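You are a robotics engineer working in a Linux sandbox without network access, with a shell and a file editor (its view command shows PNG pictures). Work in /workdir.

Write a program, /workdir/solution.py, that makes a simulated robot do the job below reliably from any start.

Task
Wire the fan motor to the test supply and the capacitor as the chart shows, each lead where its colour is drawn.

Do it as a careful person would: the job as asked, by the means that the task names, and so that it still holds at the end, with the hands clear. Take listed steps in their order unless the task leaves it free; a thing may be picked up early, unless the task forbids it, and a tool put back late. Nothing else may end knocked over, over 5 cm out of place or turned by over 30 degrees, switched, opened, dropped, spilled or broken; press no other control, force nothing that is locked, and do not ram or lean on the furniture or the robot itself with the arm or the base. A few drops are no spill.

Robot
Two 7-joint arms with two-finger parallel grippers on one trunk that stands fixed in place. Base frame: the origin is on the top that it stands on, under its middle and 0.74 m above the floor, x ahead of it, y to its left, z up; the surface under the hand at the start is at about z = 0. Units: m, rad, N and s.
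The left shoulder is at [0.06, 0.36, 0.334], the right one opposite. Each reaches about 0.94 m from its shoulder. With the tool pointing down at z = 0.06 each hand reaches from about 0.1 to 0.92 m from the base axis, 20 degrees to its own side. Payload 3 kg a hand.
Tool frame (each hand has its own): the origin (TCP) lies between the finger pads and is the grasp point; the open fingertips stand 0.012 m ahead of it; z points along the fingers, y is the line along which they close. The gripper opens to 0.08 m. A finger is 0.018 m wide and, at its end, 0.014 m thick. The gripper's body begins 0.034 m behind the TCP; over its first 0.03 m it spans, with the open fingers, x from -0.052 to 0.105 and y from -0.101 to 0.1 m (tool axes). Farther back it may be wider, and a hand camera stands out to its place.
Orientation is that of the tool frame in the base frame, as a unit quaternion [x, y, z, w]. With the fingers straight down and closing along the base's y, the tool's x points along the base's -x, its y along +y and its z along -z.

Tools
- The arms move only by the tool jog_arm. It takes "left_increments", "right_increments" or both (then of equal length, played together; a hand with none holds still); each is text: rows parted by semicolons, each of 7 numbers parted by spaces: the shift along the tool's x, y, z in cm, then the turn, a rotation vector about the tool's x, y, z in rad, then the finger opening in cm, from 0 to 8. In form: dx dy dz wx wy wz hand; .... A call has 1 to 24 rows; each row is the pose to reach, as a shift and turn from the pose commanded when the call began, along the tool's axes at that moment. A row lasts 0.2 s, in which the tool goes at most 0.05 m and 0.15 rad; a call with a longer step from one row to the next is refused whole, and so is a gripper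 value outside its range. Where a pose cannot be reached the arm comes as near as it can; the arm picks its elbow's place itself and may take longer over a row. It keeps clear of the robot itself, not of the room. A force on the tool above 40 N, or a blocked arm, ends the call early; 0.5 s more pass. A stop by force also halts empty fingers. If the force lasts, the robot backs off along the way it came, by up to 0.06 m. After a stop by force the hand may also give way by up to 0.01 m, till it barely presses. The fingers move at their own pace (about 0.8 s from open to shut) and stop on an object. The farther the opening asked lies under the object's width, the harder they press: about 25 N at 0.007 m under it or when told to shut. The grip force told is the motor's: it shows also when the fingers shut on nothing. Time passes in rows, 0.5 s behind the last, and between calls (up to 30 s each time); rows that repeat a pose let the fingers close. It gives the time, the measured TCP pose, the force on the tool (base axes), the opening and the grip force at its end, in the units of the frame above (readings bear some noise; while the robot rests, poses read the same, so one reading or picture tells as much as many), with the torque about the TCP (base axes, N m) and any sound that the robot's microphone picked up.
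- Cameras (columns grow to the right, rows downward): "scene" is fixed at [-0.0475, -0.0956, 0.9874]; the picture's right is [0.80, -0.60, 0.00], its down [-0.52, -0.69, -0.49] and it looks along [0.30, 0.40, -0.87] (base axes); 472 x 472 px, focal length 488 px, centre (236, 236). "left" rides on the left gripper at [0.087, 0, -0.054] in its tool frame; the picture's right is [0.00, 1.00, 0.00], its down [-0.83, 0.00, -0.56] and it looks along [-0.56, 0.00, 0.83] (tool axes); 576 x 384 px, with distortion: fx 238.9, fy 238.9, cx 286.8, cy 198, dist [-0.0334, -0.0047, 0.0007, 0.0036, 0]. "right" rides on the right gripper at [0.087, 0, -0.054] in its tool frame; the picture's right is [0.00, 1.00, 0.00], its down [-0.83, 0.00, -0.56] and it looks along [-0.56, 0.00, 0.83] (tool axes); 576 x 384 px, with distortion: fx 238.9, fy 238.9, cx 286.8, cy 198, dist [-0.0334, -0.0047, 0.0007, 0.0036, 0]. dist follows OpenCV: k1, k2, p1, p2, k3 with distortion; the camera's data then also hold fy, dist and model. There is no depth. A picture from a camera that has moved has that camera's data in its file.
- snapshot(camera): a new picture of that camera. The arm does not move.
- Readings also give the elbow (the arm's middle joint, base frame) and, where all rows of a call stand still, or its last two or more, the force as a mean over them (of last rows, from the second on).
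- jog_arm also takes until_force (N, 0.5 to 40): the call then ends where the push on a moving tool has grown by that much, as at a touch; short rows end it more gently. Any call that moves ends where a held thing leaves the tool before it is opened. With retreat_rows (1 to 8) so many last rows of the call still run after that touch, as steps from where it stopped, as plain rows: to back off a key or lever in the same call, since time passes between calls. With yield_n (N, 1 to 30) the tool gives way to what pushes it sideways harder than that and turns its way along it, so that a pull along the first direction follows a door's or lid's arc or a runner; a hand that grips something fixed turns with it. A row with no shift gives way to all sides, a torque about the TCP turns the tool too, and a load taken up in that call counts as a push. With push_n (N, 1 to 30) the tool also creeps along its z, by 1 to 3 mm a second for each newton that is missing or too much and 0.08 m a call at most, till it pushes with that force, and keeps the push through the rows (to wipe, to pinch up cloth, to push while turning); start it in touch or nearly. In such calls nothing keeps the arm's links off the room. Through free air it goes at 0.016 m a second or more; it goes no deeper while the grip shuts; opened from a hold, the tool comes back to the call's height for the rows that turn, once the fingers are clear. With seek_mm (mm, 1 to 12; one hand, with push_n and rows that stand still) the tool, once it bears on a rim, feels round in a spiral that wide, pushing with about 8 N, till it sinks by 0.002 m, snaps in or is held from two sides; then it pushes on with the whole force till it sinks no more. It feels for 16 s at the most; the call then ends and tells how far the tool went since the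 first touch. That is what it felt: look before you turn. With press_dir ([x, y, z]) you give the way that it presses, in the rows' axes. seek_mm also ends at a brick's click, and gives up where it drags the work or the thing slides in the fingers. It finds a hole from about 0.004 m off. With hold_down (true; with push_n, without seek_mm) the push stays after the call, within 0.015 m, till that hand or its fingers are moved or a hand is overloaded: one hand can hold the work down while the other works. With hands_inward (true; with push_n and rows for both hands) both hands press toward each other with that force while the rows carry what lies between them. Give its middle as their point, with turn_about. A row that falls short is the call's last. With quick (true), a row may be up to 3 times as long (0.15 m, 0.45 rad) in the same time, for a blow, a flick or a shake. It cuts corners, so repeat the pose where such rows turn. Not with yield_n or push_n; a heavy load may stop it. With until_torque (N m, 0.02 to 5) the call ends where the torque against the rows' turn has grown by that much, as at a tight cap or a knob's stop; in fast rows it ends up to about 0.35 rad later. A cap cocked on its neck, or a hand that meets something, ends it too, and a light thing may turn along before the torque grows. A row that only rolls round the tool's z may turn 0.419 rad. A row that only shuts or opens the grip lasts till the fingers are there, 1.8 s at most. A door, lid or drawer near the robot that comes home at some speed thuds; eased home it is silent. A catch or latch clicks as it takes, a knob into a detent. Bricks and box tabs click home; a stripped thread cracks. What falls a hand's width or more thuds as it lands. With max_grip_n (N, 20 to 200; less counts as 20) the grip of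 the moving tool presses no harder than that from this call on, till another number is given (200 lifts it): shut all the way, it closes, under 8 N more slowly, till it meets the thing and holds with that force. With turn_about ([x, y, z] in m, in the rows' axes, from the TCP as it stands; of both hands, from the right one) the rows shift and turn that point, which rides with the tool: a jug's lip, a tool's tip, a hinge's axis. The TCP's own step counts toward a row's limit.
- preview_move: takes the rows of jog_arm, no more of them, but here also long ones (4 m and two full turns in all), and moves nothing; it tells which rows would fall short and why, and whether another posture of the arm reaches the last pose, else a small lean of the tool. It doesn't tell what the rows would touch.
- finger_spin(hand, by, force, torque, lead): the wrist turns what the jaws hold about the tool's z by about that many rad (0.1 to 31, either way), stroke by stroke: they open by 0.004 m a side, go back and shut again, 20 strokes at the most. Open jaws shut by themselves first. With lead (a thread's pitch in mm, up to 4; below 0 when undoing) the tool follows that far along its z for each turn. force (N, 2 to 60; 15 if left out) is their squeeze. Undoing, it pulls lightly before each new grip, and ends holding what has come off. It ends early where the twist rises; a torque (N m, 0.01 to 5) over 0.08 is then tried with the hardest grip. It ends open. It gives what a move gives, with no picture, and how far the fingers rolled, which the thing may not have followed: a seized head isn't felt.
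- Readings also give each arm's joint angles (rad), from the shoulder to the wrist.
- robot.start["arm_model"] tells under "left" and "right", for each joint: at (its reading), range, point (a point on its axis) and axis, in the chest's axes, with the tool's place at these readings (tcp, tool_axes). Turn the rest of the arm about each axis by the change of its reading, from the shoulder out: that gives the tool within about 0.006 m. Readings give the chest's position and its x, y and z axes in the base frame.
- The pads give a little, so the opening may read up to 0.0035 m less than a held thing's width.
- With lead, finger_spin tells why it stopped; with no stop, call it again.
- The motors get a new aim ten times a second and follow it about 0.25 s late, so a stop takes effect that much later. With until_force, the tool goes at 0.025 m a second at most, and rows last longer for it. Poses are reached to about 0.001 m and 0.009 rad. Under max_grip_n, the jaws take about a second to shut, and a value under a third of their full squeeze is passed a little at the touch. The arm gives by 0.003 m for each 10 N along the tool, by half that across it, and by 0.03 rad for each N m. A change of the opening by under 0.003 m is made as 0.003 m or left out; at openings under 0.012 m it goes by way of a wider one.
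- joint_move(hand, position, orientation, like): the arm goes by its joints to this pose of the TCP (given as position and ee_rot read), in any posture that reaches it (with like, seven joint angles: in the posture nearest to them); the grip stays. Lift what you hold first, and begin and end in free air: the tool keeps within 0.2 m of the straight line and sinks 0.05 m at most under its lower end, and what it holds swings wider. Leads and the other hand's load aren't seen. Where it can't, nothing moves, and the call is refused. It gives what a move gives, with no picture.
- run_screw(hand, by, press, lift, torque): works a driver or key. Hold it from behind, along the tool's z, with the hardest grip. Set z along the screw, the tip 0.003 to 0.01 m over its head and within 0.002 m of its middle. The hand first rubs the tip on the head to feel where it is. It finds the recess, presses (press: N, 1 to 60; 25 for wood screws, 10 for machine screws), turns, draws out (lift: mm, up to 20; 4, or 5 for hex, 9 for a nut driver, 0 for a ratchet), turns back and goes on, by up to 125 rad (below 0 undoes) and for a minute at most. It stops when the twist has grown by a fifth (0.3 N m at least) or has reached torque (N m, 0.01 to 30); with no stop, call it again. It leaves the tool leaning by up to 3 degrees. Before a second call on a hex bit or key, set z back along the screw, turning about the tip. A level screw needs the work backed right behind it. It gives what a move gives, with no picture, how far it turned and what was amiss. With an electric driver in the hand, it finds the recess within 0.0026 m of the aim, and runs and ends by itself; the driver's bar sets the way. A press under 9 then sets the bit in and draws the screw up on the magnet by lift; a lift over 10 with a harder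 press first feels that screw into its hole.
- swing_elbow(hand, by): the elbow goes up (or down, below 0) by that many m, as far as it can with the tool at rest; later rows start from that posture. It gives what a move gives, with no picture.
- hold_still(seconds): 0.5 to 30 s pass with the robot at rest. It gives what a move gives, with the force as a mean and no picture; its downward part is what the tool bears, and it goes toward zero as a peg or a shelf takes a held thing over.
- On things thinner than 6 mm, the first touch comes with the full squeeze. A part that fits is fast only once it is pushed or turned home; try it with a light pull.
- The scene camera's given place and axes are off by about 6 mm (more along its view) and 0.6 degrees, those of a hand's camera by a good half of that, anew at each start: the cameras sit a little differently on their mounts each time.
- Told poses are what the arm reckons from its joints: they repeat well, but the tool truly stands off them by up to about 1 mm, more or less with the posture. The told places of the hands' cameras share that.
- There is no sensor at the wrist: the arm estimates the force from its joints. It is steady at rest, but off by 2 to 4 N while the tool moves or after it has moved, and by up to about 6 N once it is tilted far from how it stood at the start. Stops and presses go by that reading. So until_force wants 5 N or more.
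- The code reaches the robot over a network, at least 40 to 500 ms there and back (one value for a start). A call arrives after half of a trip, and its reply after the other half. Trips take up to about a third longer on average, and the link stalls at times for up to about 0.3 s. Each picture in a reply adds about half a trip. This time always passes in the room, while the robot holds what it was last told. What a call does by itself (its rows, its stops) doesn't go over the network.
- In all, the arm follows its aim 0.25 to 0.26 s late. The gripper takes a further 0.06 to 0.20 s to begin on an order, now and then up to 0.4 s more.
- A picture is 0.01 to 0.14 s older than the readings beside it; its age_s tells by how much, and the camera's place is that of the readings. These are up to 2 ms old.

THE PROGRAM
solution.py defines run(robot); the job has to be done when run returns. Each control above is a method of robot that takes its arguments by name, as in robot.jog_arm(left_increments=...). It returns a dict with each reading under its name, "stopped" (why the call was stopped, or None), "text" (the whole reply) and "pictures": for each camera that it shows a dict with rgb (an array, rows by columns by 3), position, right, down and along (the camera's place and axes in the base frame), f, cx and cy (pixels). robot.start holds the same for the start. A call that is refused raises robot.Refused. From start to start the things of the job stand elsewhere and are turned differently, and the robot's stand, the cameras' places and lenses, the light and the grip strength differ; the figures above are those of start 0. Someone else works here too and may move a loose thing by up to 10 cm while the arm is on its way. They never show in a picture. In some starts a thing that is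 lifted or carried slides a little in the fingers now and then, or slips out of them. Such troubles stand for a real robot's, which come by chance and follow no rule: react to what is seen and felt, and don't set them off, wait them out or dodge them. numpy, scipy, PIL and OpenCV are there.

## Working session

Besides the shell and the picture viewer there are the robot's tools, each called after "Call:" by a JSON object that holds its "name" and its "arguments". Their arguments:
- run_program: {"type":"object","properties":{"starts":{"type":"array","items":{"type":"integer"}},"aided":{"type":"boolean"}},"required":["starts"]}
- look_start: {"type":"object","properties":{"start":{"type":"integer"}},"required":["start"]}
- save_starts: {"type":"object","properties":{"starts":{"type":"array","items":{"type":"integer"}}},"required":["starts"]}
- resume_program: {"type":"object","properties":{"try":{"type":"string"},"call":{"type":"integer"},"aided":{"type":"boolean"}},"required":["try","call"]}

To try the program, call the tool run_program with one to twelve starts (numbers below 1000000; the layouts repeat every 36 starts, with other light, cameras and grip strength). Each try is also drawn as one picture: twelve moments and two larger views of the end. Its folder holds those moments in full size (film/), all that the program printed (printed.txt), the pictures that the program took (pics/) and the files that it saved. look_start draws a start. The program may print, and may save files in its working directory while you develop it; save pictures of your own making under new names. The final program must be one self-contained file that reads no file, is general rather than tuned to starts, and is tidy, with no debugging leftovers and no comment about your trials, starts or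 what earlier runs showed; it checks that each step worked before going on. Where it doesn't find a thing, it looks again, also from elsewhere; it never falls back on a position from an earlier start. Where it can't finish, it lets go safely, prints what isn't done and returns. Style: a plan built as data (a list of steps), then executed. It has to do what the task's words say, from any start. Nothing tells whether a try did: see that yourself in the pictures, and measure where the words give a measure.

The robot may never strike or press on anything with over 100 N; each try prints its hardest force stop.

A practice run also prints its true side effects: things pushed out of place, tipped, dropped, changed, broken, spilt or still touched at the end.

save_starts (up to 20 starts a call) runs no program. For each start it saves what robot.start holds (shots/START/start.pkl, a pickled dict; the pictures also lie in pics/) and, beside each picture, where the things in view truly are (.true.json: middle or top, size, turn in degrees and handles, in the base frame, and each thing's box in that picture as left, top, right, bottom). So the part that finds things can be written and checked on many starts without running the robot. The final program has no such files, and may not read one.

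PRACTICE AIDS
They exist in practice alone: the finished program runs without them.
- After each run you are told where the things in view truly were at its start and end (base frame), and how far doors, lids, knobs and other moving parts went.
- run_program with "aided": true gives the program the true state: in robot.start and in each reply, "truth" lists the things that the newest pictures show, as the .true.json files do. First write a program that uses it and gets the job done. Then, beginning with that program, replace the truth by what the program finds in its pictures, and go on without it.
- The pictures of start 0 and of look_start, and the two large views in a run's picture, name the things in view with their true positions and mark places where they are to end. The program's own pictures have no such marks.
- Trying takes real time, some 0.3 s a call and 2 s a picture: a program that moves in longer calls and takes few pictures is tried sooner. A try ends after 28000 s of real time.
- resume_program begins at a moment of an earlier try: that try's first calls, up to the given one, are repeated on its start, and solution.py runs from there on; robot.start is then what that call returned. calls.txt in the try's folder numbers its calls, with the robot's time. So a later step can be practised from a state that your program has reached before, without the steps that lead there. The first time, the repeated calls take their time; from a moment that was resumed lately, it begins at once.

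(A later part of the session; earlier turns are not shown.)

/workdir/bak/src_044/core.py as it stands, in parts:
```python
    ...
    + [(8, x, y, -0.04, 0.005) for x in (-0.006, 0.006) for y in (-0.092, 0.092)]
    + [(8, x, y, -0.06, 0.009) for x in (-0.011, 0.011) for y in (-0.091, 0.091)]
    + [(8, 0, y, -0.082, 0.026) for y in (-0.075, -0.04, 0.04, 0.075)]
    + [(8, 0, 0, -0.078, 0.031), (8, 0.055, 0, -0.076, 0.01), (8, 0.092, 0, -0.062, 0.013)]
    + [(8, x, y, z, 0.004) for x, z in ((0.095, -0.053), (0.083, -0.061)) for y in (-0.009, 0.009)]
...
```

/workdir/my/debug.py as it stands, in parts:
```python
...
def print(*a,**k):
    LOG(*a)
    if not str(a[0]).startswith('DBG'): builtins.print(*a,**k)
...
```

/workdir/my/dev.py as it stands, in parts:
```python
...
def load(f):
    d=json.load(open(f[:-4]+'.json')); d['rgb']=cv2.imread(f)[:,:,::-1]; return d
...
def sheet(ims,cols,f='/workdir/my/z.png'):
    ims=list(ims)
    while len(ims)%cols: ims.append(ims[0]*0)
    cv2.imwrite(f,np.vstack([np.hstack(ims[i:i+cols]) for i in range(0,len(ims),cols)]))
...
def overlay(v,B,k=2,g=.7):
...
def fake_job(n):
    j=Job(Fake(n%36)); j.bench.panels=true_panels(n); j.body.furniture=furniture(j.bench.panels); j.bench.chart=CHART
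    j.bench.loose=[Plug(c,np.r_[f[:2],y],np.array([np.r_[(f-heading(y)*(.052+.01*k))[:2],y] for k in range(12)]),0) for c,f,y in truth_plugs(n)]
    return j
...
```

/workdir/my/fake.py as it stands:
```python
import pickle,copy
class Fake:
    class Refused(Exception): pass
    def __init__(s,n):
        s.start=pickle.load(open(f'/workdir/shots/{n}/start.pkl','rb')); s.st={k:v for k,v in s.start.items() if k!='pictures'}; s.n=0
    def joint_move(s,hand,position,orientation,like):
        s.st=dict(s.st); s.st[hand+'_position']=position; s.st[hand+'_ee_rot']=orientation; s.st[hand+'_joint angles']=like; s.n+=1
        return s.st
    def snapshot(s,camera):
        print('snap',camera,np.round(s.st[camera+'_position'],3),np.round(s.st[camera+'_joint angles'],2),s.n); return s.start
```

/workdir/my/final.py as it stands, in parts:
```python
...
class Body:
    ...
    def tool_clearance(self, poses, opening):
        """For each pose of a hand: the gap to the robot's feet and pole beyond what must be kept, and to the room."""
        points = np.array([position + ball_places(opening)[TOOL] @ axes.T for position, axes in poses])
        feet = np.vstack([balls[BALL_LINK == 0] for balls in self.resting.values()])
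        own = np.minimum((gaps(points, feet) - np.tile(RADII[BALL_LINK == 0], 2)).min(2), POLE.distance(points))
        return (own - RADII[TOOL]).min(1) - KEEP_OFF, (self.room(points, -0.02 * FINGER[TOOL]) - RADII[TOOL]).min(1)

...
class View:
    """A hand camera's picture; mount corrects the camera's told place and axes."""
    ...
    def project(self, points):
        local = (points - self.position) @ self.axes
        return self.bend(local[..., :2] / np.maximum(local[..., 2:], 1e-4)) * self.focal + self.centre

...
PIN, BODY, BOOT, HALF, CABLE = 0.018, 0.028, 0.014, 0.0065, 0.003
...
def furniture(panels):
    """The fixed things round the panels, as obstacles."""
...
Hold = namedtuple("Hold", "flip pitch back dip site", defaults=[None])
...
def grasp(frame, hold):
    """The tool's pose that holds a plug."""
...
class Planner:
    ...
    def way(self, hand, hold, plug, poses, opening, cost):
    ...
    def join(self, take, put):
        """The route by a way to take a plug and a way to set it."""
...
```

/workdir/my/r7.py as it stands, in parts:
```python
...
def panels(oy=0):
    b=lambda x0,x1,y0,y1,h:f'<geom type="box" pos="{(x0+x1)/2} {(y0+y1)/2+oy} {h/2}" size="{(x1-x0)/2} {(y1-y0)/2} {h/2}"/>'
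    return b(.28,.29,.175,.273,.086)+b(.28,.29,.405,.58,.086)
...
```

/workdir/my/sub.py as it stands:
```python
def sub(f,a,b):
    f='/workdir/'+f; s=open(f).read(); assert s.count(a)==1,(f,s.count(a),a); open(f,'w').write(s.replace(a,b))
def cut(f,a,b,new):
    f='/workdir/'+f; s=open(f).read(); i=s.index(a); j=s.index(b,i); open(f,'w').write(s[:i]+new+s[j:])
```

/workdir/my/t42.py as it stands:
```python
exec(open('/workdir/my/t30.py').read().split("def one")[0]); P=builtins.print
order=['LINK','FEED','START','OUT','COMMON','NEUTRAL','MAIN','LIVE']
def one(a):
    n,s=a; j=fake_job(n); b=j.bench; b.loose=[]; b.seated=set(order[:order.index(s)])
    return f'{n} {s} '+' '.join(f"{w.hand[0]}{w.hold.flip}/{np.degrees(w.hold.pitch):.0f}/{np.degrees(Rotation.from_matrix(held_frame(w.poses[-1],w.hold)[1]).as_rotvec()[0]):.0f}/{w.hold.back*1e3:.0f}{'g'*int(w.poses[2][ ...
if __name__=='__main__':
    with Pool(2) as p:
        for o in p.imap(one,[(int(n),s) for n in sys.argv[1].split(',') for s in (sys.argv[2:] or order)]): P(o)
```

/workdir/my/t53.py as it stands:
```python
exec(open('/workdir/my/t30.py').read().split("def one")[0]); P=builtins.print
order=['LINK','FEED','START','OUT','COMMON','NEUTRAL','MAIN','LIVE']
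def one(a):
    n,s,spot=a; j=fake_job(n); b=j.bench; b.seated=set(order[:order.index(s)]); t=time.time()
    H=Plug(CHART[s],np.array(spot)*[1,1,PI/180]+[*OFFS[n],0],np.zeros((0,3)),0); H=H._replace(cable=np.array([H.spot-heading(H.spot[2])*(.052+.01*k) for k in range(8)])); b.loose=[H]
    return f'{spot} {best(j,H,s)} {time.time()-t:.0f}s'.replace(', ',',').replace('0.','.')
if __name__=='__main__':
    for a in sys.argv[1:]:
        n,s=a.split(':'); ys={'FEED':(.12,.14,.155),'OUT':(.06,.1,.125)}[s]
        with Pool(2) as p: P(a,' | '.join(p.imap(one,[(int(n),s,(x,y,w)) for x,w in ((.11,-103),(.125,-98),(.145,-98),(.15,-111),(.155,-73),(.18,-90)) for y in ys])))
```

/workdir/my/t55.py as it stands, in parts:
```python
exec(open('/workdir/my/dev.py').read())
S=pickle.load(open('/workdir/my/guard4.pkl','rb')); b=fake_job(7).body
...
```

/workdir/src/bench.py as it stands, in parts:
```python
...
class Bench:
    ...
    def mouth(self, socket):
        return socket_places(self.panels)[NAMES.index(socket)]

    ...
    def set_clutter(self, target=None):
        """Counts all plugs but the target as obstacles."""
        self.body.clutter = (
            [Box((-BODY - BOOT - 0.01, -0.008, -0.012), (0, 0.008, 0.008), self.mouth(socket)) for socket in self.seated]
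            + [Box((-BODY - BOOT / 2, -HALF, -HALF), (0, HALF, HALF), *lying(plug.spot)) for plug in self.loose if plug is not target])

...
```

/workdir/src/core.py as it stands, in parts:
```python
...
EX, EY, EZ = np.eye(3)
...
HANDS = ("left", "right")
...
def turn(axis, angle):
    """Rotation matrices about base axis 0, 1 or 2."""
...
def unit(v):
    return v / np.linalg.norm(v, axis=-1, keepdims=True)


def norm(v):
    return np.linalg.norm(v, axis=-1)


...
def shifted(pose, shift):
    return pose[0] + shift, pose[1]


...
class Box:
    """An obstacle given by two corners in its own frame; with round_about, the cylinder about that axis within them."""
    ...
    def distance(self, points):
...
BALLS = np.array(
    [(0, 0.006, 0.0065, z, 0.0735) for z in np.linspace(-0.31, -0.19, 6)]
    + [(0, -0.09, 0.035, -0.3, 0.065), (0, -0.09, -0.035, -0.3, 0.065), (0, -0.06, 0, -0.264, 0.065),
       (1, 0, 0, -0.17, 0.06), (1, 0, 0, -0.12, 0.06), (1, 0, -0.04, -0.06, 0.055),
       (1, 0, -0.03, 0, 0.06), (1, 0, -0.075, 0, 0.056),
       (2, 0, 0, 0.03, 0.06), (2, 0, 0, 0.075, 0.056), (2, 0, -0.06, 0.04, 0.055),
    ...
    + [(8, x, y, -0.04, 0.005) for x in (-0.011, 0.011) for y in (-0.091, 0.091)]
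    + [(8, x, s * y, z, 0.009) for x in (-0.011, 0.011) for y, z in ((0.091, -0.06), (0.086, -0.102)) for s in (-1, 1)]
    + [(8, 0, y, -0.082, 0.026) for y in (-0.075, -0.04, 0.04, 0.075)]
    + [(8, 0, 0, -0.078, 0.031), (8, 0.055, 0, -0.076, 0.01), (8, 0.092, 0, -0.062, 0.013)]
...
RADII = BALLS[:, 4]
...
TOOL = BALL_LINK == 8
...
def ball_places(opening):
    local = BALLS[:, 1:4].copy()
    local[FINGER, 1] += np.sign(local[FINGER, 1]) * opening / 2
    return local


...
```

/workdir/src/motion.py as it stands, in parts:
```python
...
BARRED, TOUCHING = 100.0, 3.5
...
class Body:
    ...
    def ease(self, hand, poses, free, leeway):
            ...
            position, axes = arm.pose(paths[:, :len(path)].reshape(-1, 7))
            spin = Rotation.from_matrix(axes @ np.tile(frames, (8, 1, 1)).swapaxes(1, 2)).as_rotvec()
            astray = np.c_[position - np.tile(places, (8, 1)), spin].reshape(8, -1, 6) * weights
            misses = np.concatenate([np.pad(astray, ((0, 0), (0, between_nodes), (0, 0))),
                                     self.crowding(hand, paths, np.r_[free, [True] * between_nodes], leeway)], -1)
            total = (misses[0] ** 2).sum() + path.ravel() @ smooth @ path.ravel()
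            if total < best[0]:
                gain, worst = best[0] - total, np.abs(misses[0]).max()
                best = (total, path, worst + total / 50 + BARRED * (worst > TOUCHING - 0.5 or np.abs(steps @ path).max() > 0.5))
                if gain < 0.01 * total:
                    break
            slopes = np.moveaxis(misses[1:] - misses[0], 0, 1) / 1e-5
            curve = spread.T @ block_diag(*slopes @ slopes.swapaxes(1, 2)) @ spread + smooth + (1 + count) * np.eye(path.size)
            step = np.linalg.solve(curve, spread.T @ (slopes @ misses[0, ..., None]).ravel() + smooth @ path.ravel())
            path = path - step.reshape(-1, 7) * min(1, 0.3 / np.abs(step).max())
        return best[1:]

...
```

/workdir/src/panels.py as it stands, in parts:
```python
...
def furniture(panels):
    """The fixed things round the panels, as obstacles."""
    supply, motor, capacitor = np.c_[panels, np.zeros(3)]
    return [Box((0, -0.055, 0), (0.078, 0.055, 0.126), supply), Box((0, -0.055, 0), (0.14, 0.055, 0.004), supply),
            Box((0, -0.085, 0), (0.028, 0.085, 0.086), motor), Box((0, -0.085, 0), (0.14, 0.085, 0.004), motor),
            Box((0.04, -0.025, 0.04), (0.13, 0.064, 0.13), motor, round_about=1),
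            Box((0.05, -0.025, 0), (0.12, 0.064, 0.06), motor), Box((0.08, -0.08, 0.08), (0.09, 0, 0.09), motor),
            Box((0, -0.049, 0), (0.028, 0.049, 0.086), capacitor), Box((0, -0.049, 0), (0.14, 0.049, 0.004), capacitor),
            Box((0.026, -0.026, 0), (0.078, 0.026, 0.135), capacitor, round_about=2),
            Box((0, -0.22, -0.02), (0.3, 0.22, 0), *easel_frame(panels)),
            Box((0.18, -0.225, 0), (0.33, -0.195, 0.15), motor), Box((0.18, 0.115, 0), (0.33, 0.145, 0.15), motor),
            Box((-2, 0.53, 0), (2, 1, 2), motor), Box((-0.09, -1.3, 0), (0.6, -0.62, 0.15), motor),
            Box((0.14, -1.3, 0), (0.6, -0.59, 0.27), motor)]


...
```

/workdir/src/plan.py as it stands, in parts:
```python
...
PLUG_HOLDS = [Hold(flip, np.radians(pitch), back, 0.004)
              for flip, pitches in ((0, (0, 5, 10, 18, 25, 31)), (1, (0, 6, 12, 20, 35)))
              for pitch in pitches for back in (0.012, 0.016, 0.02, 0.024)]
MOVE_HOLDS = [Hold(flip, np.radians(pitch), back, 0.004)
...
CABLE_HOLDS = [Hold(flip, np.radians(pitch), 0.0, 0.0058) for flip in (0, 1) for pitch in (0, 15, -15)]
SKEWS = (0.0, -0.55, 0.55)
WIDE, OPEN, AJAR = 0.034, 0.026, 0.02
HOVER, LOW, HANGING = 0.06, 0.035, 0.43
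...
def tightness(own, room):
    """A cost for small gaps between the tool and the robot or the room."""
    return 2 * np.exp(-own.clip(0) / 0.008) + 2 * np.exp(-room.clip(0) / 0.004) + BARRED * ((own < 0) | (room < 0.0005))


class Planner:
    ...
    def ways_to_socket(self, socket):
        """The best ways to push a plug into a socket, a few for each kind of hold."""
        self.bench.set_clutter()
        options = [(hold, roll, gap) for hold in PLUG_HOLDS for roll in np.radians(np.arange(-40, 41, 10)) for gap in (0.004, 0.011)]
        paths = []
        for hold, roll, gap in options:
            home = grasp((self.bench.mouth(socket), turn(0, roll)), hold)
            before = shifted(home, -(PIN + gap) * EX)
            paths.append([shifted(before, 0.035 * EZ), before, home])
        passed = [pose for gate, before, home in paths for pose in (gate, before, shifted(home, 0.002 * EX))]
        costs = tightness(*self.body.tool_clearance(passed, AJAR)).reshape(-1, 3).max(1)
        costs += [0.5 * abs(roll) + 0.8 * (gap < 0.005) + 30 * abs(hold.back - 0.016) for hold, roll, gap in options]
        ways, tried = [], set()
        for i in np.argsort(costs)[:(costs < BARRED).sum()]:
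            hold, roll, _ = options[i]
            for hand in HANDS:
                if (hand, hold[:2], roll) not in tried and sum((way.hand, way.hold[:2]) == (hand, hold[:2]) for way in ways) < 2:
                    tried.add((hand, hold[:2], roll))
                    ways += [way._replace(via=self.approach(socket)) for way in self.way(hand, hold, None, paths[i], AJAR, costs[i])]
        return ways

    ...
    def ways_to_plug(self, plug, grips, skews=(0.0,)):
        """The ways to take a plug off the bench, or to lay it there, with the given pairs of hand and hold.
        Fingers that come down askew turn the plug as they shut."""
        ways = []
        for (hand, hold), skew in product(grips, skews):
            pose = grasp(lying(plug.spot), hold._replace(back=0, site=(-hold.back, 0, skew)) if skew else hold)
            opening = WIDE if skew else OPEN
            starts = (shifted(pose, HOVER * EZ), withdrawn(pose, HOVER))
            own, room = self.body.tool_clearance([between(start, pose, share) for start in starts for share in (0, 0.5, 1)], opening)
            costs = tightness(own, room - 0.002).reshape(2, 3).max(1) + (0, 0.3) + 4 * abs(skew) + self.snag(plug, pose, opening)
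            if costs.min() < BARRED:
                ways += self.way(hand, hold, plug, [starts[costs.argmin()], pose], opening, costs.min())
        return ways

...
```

```bash
cd /workdir && python - <<'EOF'
exec(open('/workdir/my/sub.py').read())
sub('src/core.py',"""    + [(8, x, s * y, z, 0.009) for x in (-0.011, 0.011) for y, z in ((0.091, -0.06), (0.086, -0.102)) for s in (-1, 1)]
""","""    + [(8, x, y, -0.06, 0.009) for x in (-0.011, 0.011) for y in (-0.091, 0.091)]
    + [(8, x, y, -0.1, 0.009) for x in (-0.0135, 0.0135) for y in (-0.088, 0.088)]
""")
sub('src/bench.py',"[Box((-BODY - BOOT - 0.01, -0.008, -0.012), (0, 0.008, 0.008), self.mouth(socket)) for socket in self.seated]","[Box((-BODY - BOOT - 0.01, -0.008, -0.008), (0, 0.008, 0.008), self.mouth(socket), round_about=0) for socket in self.seated]")
EOF
cat > my/t56.py <<'EOF'
exec(open('/workdir/my/t30.py').read().split("def one")[0]); P=builtins.print
j=fake_job(10); b=j.bench; B=j.body; b.loose=[]; b.seated={'LINK'}; b.set_clutter(); F=B.furniture
for dip in (.004,.002):
  for pitch in (6,9,12,15):
    row=[]
    for roll in (40,43,45,47):
        hold=Hold(1,np.radians(pitch),0,dip); xs=np.array([.025,.02,.015,.012]); poses=[grasp((b.mouth('FEED')-x*EX,turn(0,np.radians(roll))),hold) for x in xs]
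        pts=np.array([p+ball_places(.013)[TOOL]@a.T for p,a in poses]); r=RADII[TOOL]
        row.append('%d: own%.0f tab%.0f can%.0f pan%.0f'%(roll,B.tool_clearance(poses,.013)[0][0]*1e3,(pts[...,2]-r).min()*1e3,(F[9].distance(pts)-r).min()*1e3,(F[7].distance(pts)-r).min()*1e3))
    P(dip,pitch,' | '.join(row))
EOF
OMP_NUM_THREADS=1 python my/t56.py; OMP_NUM_THREADS=1 python my/t52.py 10:START 32:START 32:START: 32:LINK:START 32:FEED 3:START 4:MAIN: 4:LINK: | cut -c1-250
```

```text
0.004 6 40: own3 tab15 can-9 pan-2 | 43: own5 tab10 can-6 pan-2 | 45: own6 tab6 can-4 pan-4 | 47: own8 tab3 can-2 pan-5
0.004 9 40: own-1 tab15 can-7 pan1 | 43: own1 tab9 can-4 pan1 | 45: own3 tab6 can-2 pan-0 | 47: own4 tab3 can-0 pan-1
0.004 12 40: own-5 tab14 can-5 pan4 | 43: own-2 tab9 can-2 pan4 | 45: own-1 tab5 can0 pan4 | 47: own1 tab2 can3 pan3
0.004 15 40: own-8 tab14 can-3 pan5 | 43: own-6 tab8 can1 pan5 | 45: own-4 tab5 can4 pan5 | 47: own-3 tab2 can6 pan5
0.002 6 40: own3 tab16 can-8 pan-2 | 43: own5 tab11 can-5 pan-2 | 45: own7 tab8 can-3 pan-3 | 47: own8 tab4 can-1 pan-4
0.002 9 40: own-1 tab16 can-6 pan1 | 43: own1 tab11 can-3 pan1 | 45: own3 tab7 can-1 pan1 | 47: own5 tab4 can1 pan-0
0.002 12 40: own-4 tab16 can-4 pan4 | 43: own-2 tab10 can-0 pan4 | 45: own-1 tab7 can2 pan4 | 47: own1 tab3 can4 pan4
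0.002 15 40: own-8 tab15 can-1 pan5 | 43: own-6 tab10 can3 pan5 | 45: own-4 tab6 can5 pan5 | 47: own-3 tab3 can7 pan5
10:START  (max back of grip from face by tool/left/right ; min back)
  f0/0  -10:41/41/-;21  0:34/34/-;17  10:29/19/-;18
  f0/5  -20:46/46/-;16  -10:35/35/-;16  0:24/24/-;9  10:20/20/-;9
  f0/10  -20:39/39/-;11  -10:27/27/-;11
  f0/18  -20:29/29/-;7
  f1/-5  -10:48/48/-;27  0:42/42/-;22  10:37/27/-;23
  f1/0  -10:41/41/-;21  0:34/34/-;17  10:29/21/-;18
  f1/6  -10:34/34/-;15  0:23/23/-;9
  f1/12  -10:23/23/-;9
  f1/20  -40:60/60/-;54  -20:27/27/-;9
32:START  (max back of grip from face by tool/left/right ; min back)
32:START:  (max back of grip from face by tool/left/right ; min back)
32:LINK:START  (max back of grip from face by tool/left/right ; min back)
  f0/0  -47:60/60/-;53  -44:60/60/-;53  -40:60/60/-;53  -35:60/60/-;53  -10:37/37/-;21  0:31/31/-;17
  f0/5  -47:60/60/-;48  -44:60/60/-;48  -40:60/60/-;48  -35:58/58/-;48  -25:44/44/-;18  -20:39/39/-;16  -10:30/30/-;16  0:21/21/-;9
  f0/10  -47:60/60/-;42  -44:60/60/-;42  -40:60/60/-;42  -30:45/45/-;25  -25:38/38/-;11  -20:32/32/-;11  -10:21/21/-;11
  f0/18  -47:60/60/-;32  -44:60/60/-;32  -40:53/53/-;32  -35:44/44/-;17  -30:35/35/-;7  -25:28/28/-;7  -20:22/22/-;7
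  f1/12  -47:60/60/-;47  -44:60/60/-;46  -40:60/60/-;43
  f1/20  -47:60/60/-;30  -44:60/60/-;29  -40:51/51/-;27  -35:41/41/-;23  -30:32/32/-;19  -25:25/25/-;15
32:FEED  (max back of grip from face by tool/left/right ; min back)
  f0/0  10:34/34/34;27  40:60/60/60;53  44:60/60/60;53  47:60/60/60;53
  f0/5  20:34/34/34;19  25:39/39/39;21  40:58/58/58;48  44:60/60/60;48  47:60/60/60;48
  f0/10  20:28/28/28;14  25:32/32/32;16  30:39/39/39;25  40:53/53/53;42  44:60/60/60;42  47:60/60/60;42
  f0/18  25:22/22/22;7  30:28/10/28;7  35:36/18/36;17  40:45/45/45;32  44:52/52/52;32  47:58/58/58;32
  f1/12  40:51/51/51;45  44:58/58/58;9  47:60/60/60;10
  f1/20  40:43/43/43;7  44:50/50/50;7  47:56/54/54;7
3:START  (max back of grip from face by tool/left/right ; min back)
  f0/0  -20:56/56/-;50  -10:32/32/-;21
  f0/5  -20:45/45/-;16  -10:24/24/-;16
  f0/10  -20:32/32/-;11
  f1/-5  -10:60/60/-;27  0:60/60/-;22  10:60/60/34;23  20:60/60/60;25  25:58/58/58;25  30:57/57/57;24  35:56/56/56;24  40:55/55/55;15  44:55/55/55;15  47:55/49/55;15
  f1/0  -10:60/60/-;21  0:60/60/-;17  10:59/41/-;18  20:53/33/53;20  25:51/41/51;20  30:49/49/49;20  35:48/48/48;19  40:47/47/47;12  44:47/47/47;12  47:47/-/47;12
  f1/6  -20:60/60/-;48  -10:60/60/-;15  0:60/60/-;9  10:50/30/-;9  20:44/-/42;13  25:42/-/40;14  30:41/23/39;15  35:40/38/38;13  40:39/37/37;9  44:38/12/36;9  47:38/-/30;9
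  f1/12  -25:60/60/-;54  -20:60/60/-;34  -10:55/19/-;9  0:51/33/-;8  10:42/18/-;8  20:37/-/27;8  25:35/-/25;8  30:33/-/23;9  35:31/17/21;8  40:31/21/-;8  44:30/-/16;8
  f1/20  -40:60/60/-;54  -35:60/60/-;54  -20:46/46/-;9
4:MAIN:  (max back of grip from face by tool/left/right ; min back)
  f0/0  -47:60/60/-;53  -44:60/60/-;53  -40:60/60/-;53  -10:33/33/-;27
  f0/5  -47:60/60/-;48  -44:60/60/-;48  -40:56/56/-;48  -25:37/37/-;19  -20:33/33/-;19  -10:25/25/-;19
  f0/10  -47:60/60/-;42  -44:58/58/-;42  -40:51/51/-;42  -30:37/37/-;25  -25:31/31/-;11  -20:27/27/-;11
  f0/18  -47:55/55/-;32  -44:49/49/-;32  -40:43/43/-;32  -35:34/34/-;17  -30:26/26/-;7  -25:21/21/-;7
  f1/12  -40:49/49/-;37
  f1/20  -35:31/31/-;12  -30:24/24/-;12
4:LINK:  (max back of grip from face by tool/left/right ; min back)
```

```bash
cd /workdir && cat > my/t57.py <<'EOF'
exec(open('/workdir/my/dev.py').read())
C=[]
for f in glob.glob('/workdir/runs/04[34]_start*/snap*.pkl')[:900]:
    s=pickle.load(open(f,'rb')); v=View(s['pic'],s['mounts'][s['hand']]); c=np.r_[s['panels'][2]+[.045,0],.1]; d=c-v.position; u=v.project(c)
    if d@v.axes[:,2]>.05 and 70<u[0]<506 and 60<u[1]<250 and norm(d)<.3 and s['pic']['rgb'].mean()>50: C.append((f,unit(d),norm(d)))
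print(len(C)); ims=[]; ch=[]
for f,d,r in sorted(C,key=lambda c:c[2]):
    if all(d@e<.85 for e in ch) and len(ch)<8:
        ch.append(d); s=pickle.load(open(f,'rb')); v=View(s['pic'],s['mounts'][s['hand']]); c=np.r_[s['panels'][2]+[.045,0],.085]; F=furniture(s['panels'])
        k=3; im=cv2.copyMakeBorder(overlay(v,[Box((.037,-.018,0),(.073,.018,.115),np.r_[s['panels'][2],0],round_about=2),F[7]],k),600,600,600,600,0); u=((v.project(c)+.5)*k).astype(int)+600; h=int(.075/r*240*k)
        im=cv2.resize(im[u[1]-h:u[1]+h,u[0]-h:u[0]+h],(350,350),interpolation=cv2.INTER_AREA); cv2.putText(im,str(d.round(1)),(3,12),0,.45,(0,255,255),1); ims.append(im); print(f,d)
sheet(ims,4)
EOF
OMP_NUM_THREADS=1 python my/t57.py
```

```text
19
/workdir/runs/044_start11/snap28.pkl [ 0.8761  0.1873 -0.4442]
```

View /workdir/my/z.png

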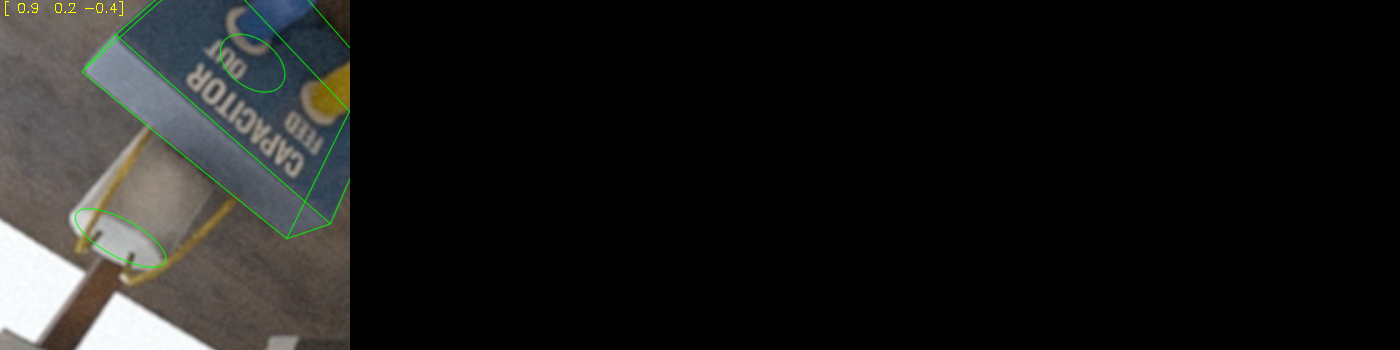

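```bash
cd /workdir && cat my/sn.py; ls runs/044_start19/film | tail -3; python - <<'EOF'
import glob,pickle,cv2,numpy as np
ims=[]
for r in ('044_start19','044_start23','043_start25'):
    F=sorted(glob.glob(f'/workdir/runs/{r}/snap*.pkl'))[-2:]
    for f in F: ims.append((255*(pickle.load(open(f,'rb'))['pic']['rgb'][:,:,::-1]/255)**.7).astype(np.uint8))
cv2.imwrite('/workdir/my/z.png',np.vstack([np.hstack(ims[i::2]) for i in (0,1)]))
EOF
sed -n 1,12p my/r17.py | cut -c1-400; grep -n "def scene" -A6 my/r1[0-6].py | head -12 | cut -c1-500; grep -n "^K=" my/r*.py
```

```text
import sys,pickle,numpy as np,cv2,glob
# usage: sn.py run cols scale gamma n n n  -> my/z.png from snapNN.pkl
r=glob.glob('/workdir/runs/'+sys.argv[1]+'*')[0]; cols=int(sys.argv[2]); sc=float(sys.argv[3]); g=float(sys.argv[4])
ims=[]
for n in sys.argv[5:]:
    s=pickle.load(open(f'{r}/snap{int(n):02d}.pkl','rb'))
    im=(255*(np.asarray(s['pic']['rgb'])/255.)**g).astype(np.uint8)[...,::-1]
    im=cv2.resize(im,None,fx=sc,fy=sc,interpolation=cv2.INTER_CUBIC).copy()
    cv2.putText(im,f"{n} t{s['state']['time_s']:.0f}",(5,18),0,.6,(0,255,255),2); ims.append(im)
while len(ims)%cols: ims.append(0*ims[0])
cv2.imwrite('/workdir/my/z.png',np.vstack([np.hstack(ims[i:i+cols]) for i in range(0,len(ims),cols)]))
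09_633s.png
10_829s.png
11_907s.png
exec(open('/workdir/my/r16.py').read().split("if __name__=='__main__':\n    C=")[0])
import copy
def laid(spot,y1,top,h,kk):
    k=dict(K,**kk); seated=(.245,.47) if y1<.45 else ()
    r=RD.Rod((spot[0],spot[1],np.radians(spot[2])),1,extra=scene(seated),**k); p,A=r.pose(0)
    r.move(0,(p+[0,0,.03],A),(top[:3],turn(2,np.radians(top[3]))),v=.05)
    r.move(0,((.235,.2,h+.1),np.eye(3)),((.235,.3,h),np.eye(3)),((.235,y1,max(h,.05)),np.eye(3)),((.235,y1,.042),np.eye(3)),((.26,y1,.042),np.eye(3)),v=.05); r.step(1)
    return r
def second(r,y0,via):
    r=copy.deepcopy(r); P1=r.pts(); p,A=r.pose(1); yaw=yawof(A)%(2*PI)
    R0=turn(2,yaw).T@A; X=turn(0,np.round(np.arctan2(R0[2,1],R0[1,1])/(PI/2))*PI/2)
    r.move(1,((p[0],p[1],.03),A),*[((x,y,z),turn(2,np.radians(a))@X) for x,y,z,a in via],v=.06); P2=r.pts()
my/r14.py:5:def scene(seated=(),oy=0):
my/r14.py-6-    b=lambda x0,x1,y0,y1,z0,z1:f'<geom type="box" pos="{(x0+x1)/2} {(y0+y1)/2+oy} {(z0+z1)/2}" size="{(x1-x0)/2} {(y1-y0)/2} {(z1-z0)/2}"/>'
my/r14.py-7-    s=''
my/r14.py-8-    for y0,y1,x1,h in((.176,.274,.288,.086),(.405,.575,.288,.086),(.59,.7,.338,.126)):
my/r14.py-9-        s+=b(.2605,x1,y0,y1,0,.036)+b(.2605,x1,y0,y1,.048,h)+b(.2605,x1,y0,y0+.012,0,h)+b(.2605,x1,y1-.012,y1,0,h)+b(.2605,.4,y0,y1,0,.004)
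my/r14.py-10-    s+=f'<geom type="cylinder" size=".02 .06" pos=".312 {.225+oy} .06"/><geom type="cylinder" size=".057 .04" pos="0 0 .04"/>'
my/r14.py-11-    for y in seated: s+=b(.232,.26,y-.0065,y+.0065,.0355,.0485)+f'<geom type="capsule" size=".003" fromto=".22 {y+oy} .042 .232 {y+oy} .042"/>'
my/r14.py:4:K=dict(L=.339,EI=1.45e-4,tw=1.5,end=10,yld=.5,N=20)
my/r7.py:3:K=dict(L=.339,EI=1.45e-4,tw=1.5,end=10,yld=.5,N=20)
my/r9.py:3:K=dict(L=.339,EI=1.45e-4,tw=1.5,end=10,yld=.5,N=20)
```

View /workdir/my/z.png

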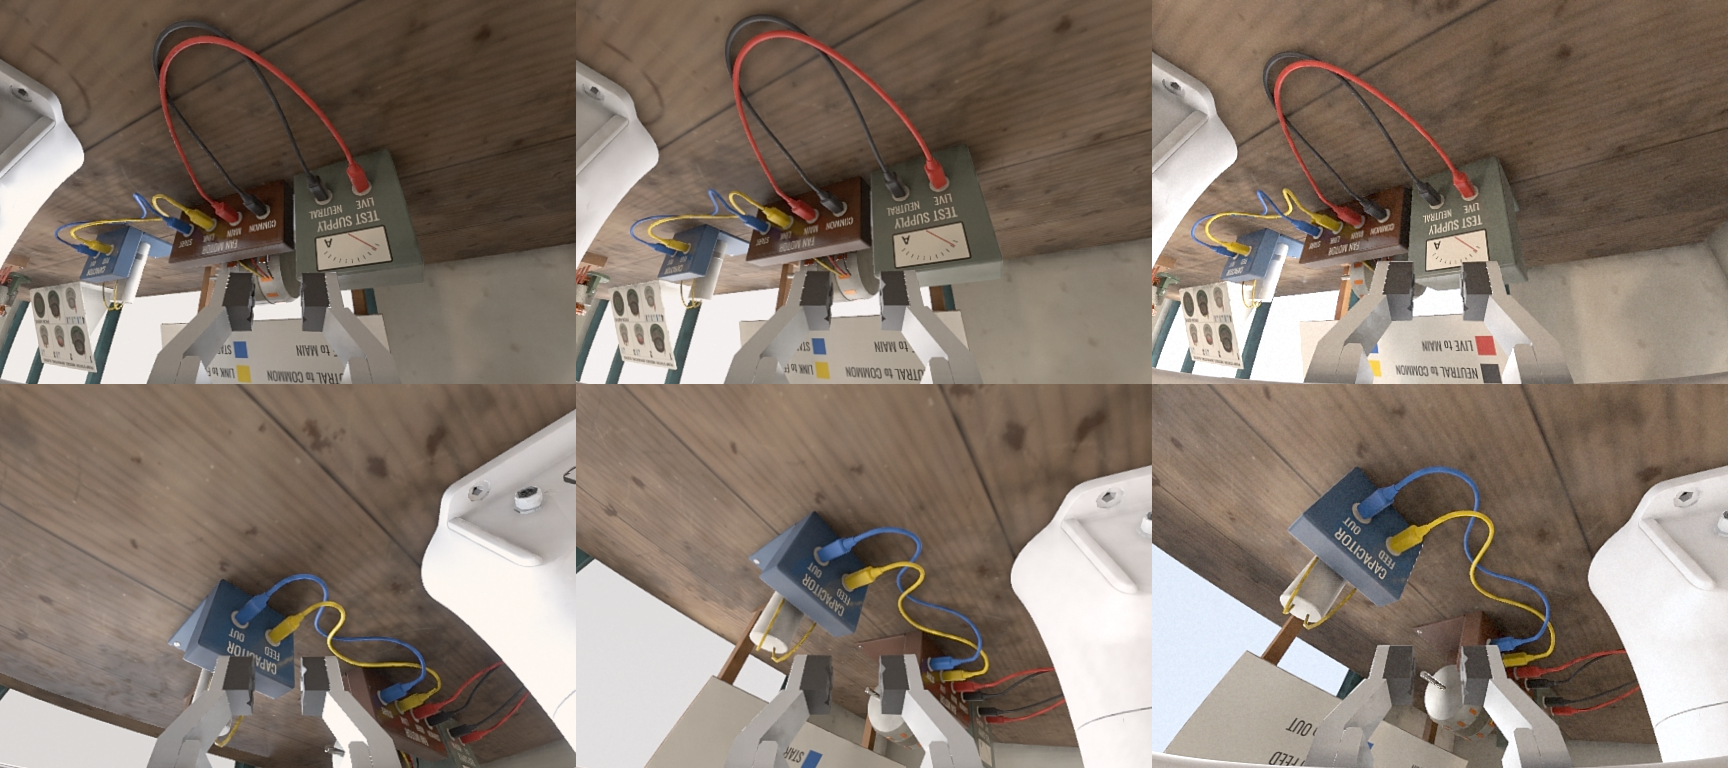

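```bash
cd /workdir && python - <<'EOF'
exec(open('/workdir/my/sub.py').read())
sub('src/panels.py',"Box((0.026, -0.026, 0), (0.078, 0.026, 0.135)","Box((0.029, -0.024, 0), (0.077, 0.024, 0.135)")
sub('src/plan.py',"""(1, (0, 6, 12, 20, 35)))
              for pitch in pitches for back in (0.012, 0.016, 0.02, 0.024)]""","""(1, (0, 6, 11, 20, 35)))
              for pitch in pitches for back in (0.004, 0.012, 0.016, 0.02, 0.024)]""")
sub('src/plan.py',"SKEWS = (0.0, -0.55, 0.55)\n","""SEATING_BACK = 0.012  # a plug that is held nearer its front has to be gripped anew half way in
ROLLS = np.radians([0] + [side * roll for roll in (10, 20, 25, 30, 40, 46) for side in (-1, 1)])
SKEWS = (0.0, -0.55, 0.55)
""")
cut('src/plan.py',"        options = [(hold, roll, gap) for hold in PLUG_HOLDS","        ways, tried = [], set()",'''        options, paths = list(product(PLUG_HOLDS, ROLLS, (0.004, 0.011))), []
        for hold, roll, gap in options:
            seat = self.bench.mouth(socket), turn(0, roll)
            before = shifted(grasp(seat, hold), -(PIN + gap) * EX)
            paths.append([shifted(before, 0.035 * EZ), before, grasp(seat, hold._replace(back=max(hold.back, SEATING_BACK)))])
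        passed = [pose for gate, before, home in paths for pose in (gate, before, shifted(home, 0.002 * EX))]
        costs = tightness(*self.body.tool_clearance(passed, AJAR)).reshape(-1, 3).max(1)
        costs += [0.5 * abs(roll) + 0.8 * (gap < 0.005) + 30 * abs(hold.back - 0.016) + 6 * (hold.back < SEATING_BACK)
                  for hold, roll, gap in options]
''')
sub('src/plan.py',"tightness(own, room - 0.002)","tightness(own - 0.003, room - 0.002)")
sub('src/motion.py',"worst + total / 50 + BARRED * (worst > TOUCHING - 0.5 or np.abs(steps @ path).max() > 0.5))","worst + total / 50 + np.exp(4 * (worst - 3)) + BARRED * (worst > TOUCHING or np.abs(steps @ path).max() > 0.5))")
EOF
OMP_NUM_THREADS=1 python my/t42.py 3,2,10 LINK FEED START OUT | cut -c1-330;  time OMP_NUM_THREADS=1 python my/t53.py 10:FEED 10:OUT 3:FEED;  OMP_NUM_THREADS=1 python my/t30.py 10 27 29
```

```text
3 LINK l0/18/-20/20:1.1 l0/25/-25/16:1.2 l0/5/-10/24:1.3 l0/10/-20/20:1.5 l0/25/-30/16:1.6 l0/31/-30/16:1.7 l0/31/-25/12:1.8 l0/18/-25/24:1.8 l1/20/-20/20:2.0 l0/10/-10/20:2.0 l1/20/-25/24:2.2 l0/0/-10/24:2.2 l1/35/-30/12:2.3 l0/5/-20/20:2.6 l1/35/-25/12:3.8 l0/0/0/24:5.1
3 FEED r0/25/30/16:1.8 l0/10/20/20:1.9 l0/10/10/20:1.9 l0/5/10/24:2.0 r0/18/30/24:2.1 r0/31/30/16:2.2 r1/20/40/16:2.2 r1/35/40/16:2.4 l0/5/20/20:2.4 l0/18/20/16:2.5 r0/31/40/20:2.6 r0/5/20/20:2.7 r1/11/46/16:2.7 r0/5/10/24:2.8 r1/20/46/16:2.9 r0/25/25/16:3.0 l1/11/46/16:3.6 r0/10/10/20:3.6 r0/10/20/20:3.7 r0/18/25/24:3.8 r1/35/3
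3 START l1/0/-10/24:2.9 l1/6/-10/20:4.8 r1/0/25/24g:5.6 r1/0/20/24g:6.0 r1/6/20/16g:6.9
3 OUT l0/10/10/20:0.9 l0/5/10/24:1.1 r1/20/25/20:1.5 r1/11/20/20:1.6 r1/20/20/20:1.6 r0/18/30/20:1.6 r1/11/25/24:1.6 l1/0/46/24:1.6 l1/11/40/24:1.6 r0/25/25/20:1.7 l0/18/10/16:1.7 r1/6/20/24:1.7 r0/31/25/16:1.7 r1/35/25/16:1.7 r1/6/25/24:1.8 r0/18/25/20:1.8 r0/5/30/24:1.9 r0/5/10/24:2.0 l0/0/10/24:2.1 r1/35/30/16:2.2 l1/11/20/20
2 LINK l1/20/-30/24g:4.6 l1/20/-25/20g:5.2 r1/0/25/24g:6.2 r1/0/30/24g:6.4 l1/0/30/24g:7.9 l1/35/-40/4g:11.4 r1/11/30/4g:14.2 r1/11/40/4g:16.1
2 FEED l0/10/10/24:0.9 l1/11/46/16:1.6 l0/18/10/20:1.7 l0/5/0/24:1.7 r0/25/25/20:1.7 r0/31/25/16:1.8 r1/35/20/16:1.9 r0/18/25/24:2.0 r0/18/30/24:2.1 l0/10/0/24:2.1 r0/31/20/16:2.2 l1/20/46/16:2.4 r1/20/40/16:2.5 r0/10/10/24:2.5 l1/20/40/16:2.7 r1/35/30/16:2.7 r0/0/-10/24:2.8 r1/0/-20/24:3.1 r0/10/0/24:3.1 r0/25/20/20:3.3 r1/20/4
2 START r1/0/46/16g:4.2 r1/0/40/16:4.3 r1/6/46/12g:5.6 l1/0/25/24g:5.8 l1/0/20/24g:6.9 r1/6/40/12g:7.0 r1/11/25/4g:13.0 r1/11/20/4g:13.1
2 OUT l0/10/0/20:0.9 l0/10/10/20:1.2 l0/18/0/16:1.2 l1/0/46/24:1.3 l0/5/30/24:1.4 r1/11/20/20:1.5 r1/20/20/20:1.6 l0/5/10/24:1.6 r1/11/25/24:1.6 r1/6/20/24:1.7 r1/20/25/20:1.7 l1/11/25/24:1.7 l0/25/0/16:1.8 l1/6/25/24:1.8 r1/6/25/24:1.8 r0/5/30/24:1.9 l1/20/25/20:1.9 r0/25/20/20:2.1 r1/35/10/16:2.3 l0/0/25/24:2.3 r0/25/25/20:2.4
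10 LINK l0/10/-10/20:1.2 l0/5/-10/24:1.4 l1/35/-40/16:1.5 l0/31/-40/24:1.6 l0/18/-20/16:1.8 l0/25/-20/16:1.8 l0/31/-20/16:2.2 l0/0/-10/24:2.4 l0/10/-20/20:2.4 l1/20/-20/24:2.4 l0/5/0/16:2.5 l1/20/-10/12:2.6 l0/25/-30/16:2.8 l1/35/-30/16:2.9 l0/18/-30/24:3.1 l0/0/0/24:4.4
10 FEED 
10 START 
10 OUT r0/10/40/12:3.2 r1/6/40/16:3.2 r1/11/40/12:3.4 r0/10/46/12:3.6 r1/11/46/12:3.6 r0/5/40/20g:3.7 r1/0/40/24g:3.9 r1/6/46/16:4.0 r0/5/46/16:4.1 l0/0/46/16:4.3 r0/18/40/12g:4.3 r0/0/40/24g:4.4 r0/18/46/12:4.8 l1/6/46/16:5.1 l0/5/46/16:5.2 r1/20/46/12g:5.2 l1/11/46/12:5.4 r1/0/46/20:5.4 l1/0/46/20:5.4 l0/10/46/12:5.5 r0/0/46/1
10:FEED (.11,.12,-103) NOPUT 1s | (.11,.14,-103) NOPUT 1s | (.11,.155,-103) NOPUT 1s | (.125,.12,-98) NOPUT 1s | (.125,.14,-98) NOPUT 1s | (.125,.155,-98) NOPUT 1s | (.145,.12,-98) NOPUT 1s | (.145,.14,-98) NOPUT 1s | (.145,.155,-98) NOPUT 1s | (.15,.12,-111) NOPUT 1s | (.15,.14,-111) NOPUT 1s | (.15,.155,-111) NOPUT 1s | (.155,.12,-73) NOPUT 1s | (.155,.14,-73) NOPUT 1s | (.155,.155,-73) NOPUT 1s | (.18,.12,-90) NOPUT 1s | (.18,.14,-90) NOPUT 1s | (.18,.155,-90) NOPUT 1s
10:OUT (.11,.06,-103) r1/20/40s:23 14s | (.11,.1,-103) l1/11/25:22 9s | (.11,.125,-103) STAGE r1/-15s:11 5s | (.125,.06,-98) r0/10/40s:14 9s | (.125,.1,-98) STAGE r0/-20:6 16s | (.125,.125,-98) STAGE r1/-15s:7 6s | (.145,.06,-98) r1/11/40s:13 17s | (.145,.1,-98) r0/0/46s:19 10s | (.145,.125,-98) STAGE r1/-15:5 6s | (.15,.06,-111) r0/10/40:11 14s | (.15,.1,-111) r0/0/46:15 13s | (.15,.125,-111) STAGE r1/-15:5 6s | (.155,.06,-73) r1/6/40:12 14s | (.155,.1,-73) r0/0/46s:19 11s | (.155,.125,-73) STAGE l0/-40:2 6s | (.18,.06,-90) r1/6/40:9 10s | (.18,.1,-90) r1/0/40:12 6s | (.18,.125,-90) STAGE r1/-15:3 5s
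3:FEED (.11,.12,-103) r1/20/40s:9 5s | (.11,.14,-103) r1/11/46s:12 7s | (.11,.155,-103) STAGE r0/-20:3 6s | (.125,.12,-98) r1/20/40s:8 5s | (.125,.14,-98) r1/11/46s:10 4s | (.125,.155,-98) r1/0/-20:18 5s | (.145,.12,-98) r1/11/46:7 5s | (.145,.14,-98) r1/20/40s:9 4s | (.145,.155,-98) r1/0/-20:17 9s | (.15,.12,-111) r1/20/40:6 5s | (.15,.14,-111) r1/11/46:7 3s | (.15,.155,-111) r1/11/46:8 3s | (.155,.12,-73) l0/10/20:7 6s | (.155,.14,-73) r1/11/46s:11 6s | (.155,.155,-73) r1/0/-20:17 8s | (.18,.12,-90) r1/20/40s:8 5s | (.18,.14,-90) r1/11/46s:8 3s | (.18,.155,-90) r1/11/46s:9 2s
10 LIN NONE | STA NOPUT 64s
27 LIN NONE | STA NOPUT | aside l1/40:2 | COM l1/20/0s:5 | MAI l1/20/-10:4 97s
29 LIN NONE | COM l1/20/0s:5 | MAI l1/35/0:4 51s
real	2m21.995s
user	4m31.167s
sys	0m4.563s
```

```bash
cd /workdir && cat > my/t58.py <<'EOF'
exec(open('/workdir/my/t30.py').read().split("def one")[0]); P=builtins.print
order=['LINK','FEED','START','OUT','COMMON','NEUTRAL','MAIN','LIVE']
n,s=int(sys.argv[1]),sys.argv[2]; j=fake_job(n); b=j.bench; B=j.body; b.loose=[]; b.seated=set(order[:order.index(s)]); b.set_clutter()
for a in sys.argv[3:]:
    f,pitch,roll,back=map(float,a.split('/')); hold=Hold(int(f),np.radians(pitch),back/1e3,.004); seat=b.mouth(s),turn(0,np.radians(roll)); before=shifted(grasp(seat,hold),-.022*EX)
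    poses=[shifted(before,.035*EZ),before,shifted(grasp(seat,hold._replace(back=max(hold.back,.012))),.002*EX)]
    own,room=B.tool_clearance(poses,AJAR); pts=np.array([p+ball_places(AJAR)[TOOL]@x.T for p,x in poses]); k=(B.room(pts)-RADII[TOOL]).argmin(1)
    P(a,'own',(own*1e3).round(1),'room',(room*1e3).round(1),(BALLS[TOOL][k[room.argmin()],1:]*1e3),[(h[0],[round(w.costs.min(),1) for w in j.planner.way(h,hold,None,poses,AJAR,0)]) for h in HANDS])
EOF
OMP_NUM_THREADS=1 python my/t58.py 10 FEED 1/11/46/4 1/9/46/4 1/11/47/4 1/10/46/3; OMP_NUM_THREADS=1 python my/t58.py 10 START 0/5/-20/20 0/5/-15/18 0/5/-15/16 0/10/-20/16 0/10/-15/12 0/10/-20/12 1/6/-15/16 1/11/-15/12 1/11/-15/4 0/10/-10/4; cat my/t43.py
```

```text
1/11/46/4 own [ 3.1  0.2 13.8] room [3.9 2.4 0. ] [  0.   0. -78.  31.] [('l', []), ('r', [np.float64(1.9)])]
1/9/46/4 own [ 5.1  2.5 15.7] room [ 1.1  0.5 -2.5] [  0.   0. -78.  31.] [('l', []), ('r', [np.float64(1.8)])]
1/11/47/4 own [ 3.7  1.  14.4] room [ 4.3  2.3 -0.5] [  0.   0. -78.  31.] [('l', []), ('r', [np.float64(1.9)])]
1/10/46/3 own [ 4.7  2.2 14.8] room [ 2.6  1.6 -1.2] [  0.   0. -78.  31.] [('l', []), ('r', [np.float64(1.8)])]
0/5/-20/20 own [ 4.7  3.1 23.1] room [24.  -0.9 -0.9] [  0.  12. -12.  10.] [('l', [np.float64(1.1)]), ('r', [])]
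0/5/-15/18 own [ 2.2  0.5 21.2] room [25.4  1.6  0.6] [  0.  78. -56.  21.] [('l', [np.float64(0.6)]), ('r', [])]
0/5/-15/16 own [ 3.8  2.1 23. ] room [25.4  1.6 -1.4] [  0.  78. -56.  21.] [('l', [np.float64(0.6)]), ('r', [])]
0/10/-20/16 own [ 4.3  1.4 21.3] room [24.4 -0.7 -0.7] [  0.  12. -12.  10.] [('l', [np.float64(1.0)]), ('r', [])]
0/10/-15/12 own [ 1.9  0.3 20.6] room [25.8  1.9 -0.2] [-14.  25. -40.   5.] [('l', [np.float64(0.6)]), ('r', [])]
0/10/-20/12 own [ 7.5  4.6 24.7] room [24.4 -0.7 -0.7] [  0.  12. -12.  10.] [('l', [np.float64(0.8)]), ('r', [])]
1/6/-15/16 own [ 2.8  1.1 21.9] room [20.1 -0.2 -1.3] [104. -10. -68.   4.] [('l', [np.float64(1.3)]), ('r', [])]
1/11/-15/12 own [ 0.8 -0.8 19.3] room [25.9  1.9 -1.1] [104. -10. -68.   4.] [('l', [np.float64(2.0)]), ('r', [])]
1/11/-15/4 own [ 7.5  6.  19.3] room [18.3  0.7 -1.1] [104. -10. -68.   4.] [('l', [np.float64(1.4)]), ('r', [])]
0/10/-10/4 own [ 4.   1.3 14.7] room [18.1  4.5 -0.2] [-14.  50. -40.   5.] [('l', [np.float64(1.7)]), ('r', [])]
exec(open('/workdir/my/t30.py').read().split("def one")[0]); P=builtins.print
order=['LINK','FEED','START','OUT','COMMON','NEUTRAL','MAIN','LIVE']
n,s=int(sys.argv[1]),sys.argv[2]; x,y,yaw=map(float,sys.argv[3:6])
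j=fake_job(n); b=j.bench; pl=j.planner; b.seated=set(order[:order.index(s)])
H=Plug(CHART[s],np.array([x,y,np.radians(yaw)]),np.zeros((0,3)),0); b.loose=[H]
puts=pl.ways_to_socket(s)
if len(sys.argv)>6: puts=[w for w in puts if f"{w.hand[0]}{w.hold.flip}/{np.degrees(w.hold.pitch):.0f}"==sys.argv[6]]
r=pl.route_to_socket(H,puts); P(r and desc(r),r and r.take.hold.back)
if r:
  arm=j.body.arms[r.take.hand]
  with j.body.alone(r.take.hand):
    for q in r.path[-12:]:
        o,a=held_frame(arm.pose(q),r.take.hold); own,room=j.body.clearance(r.take.hand,q[None],.013)
        P('tip',((o+a[:,0]*PIN)*1000).round(),'ypr',Rotation.from_matrix(a).as_euler('ZYX',degrees=True).round(),'lee',(pl.leeway(H,r.take.hold)(*arm.pose(q[None]))[0,:3]*1000).round(1),'own %.1f room %.1f'%(own.min()*1e3,room.min()*1e3))
```

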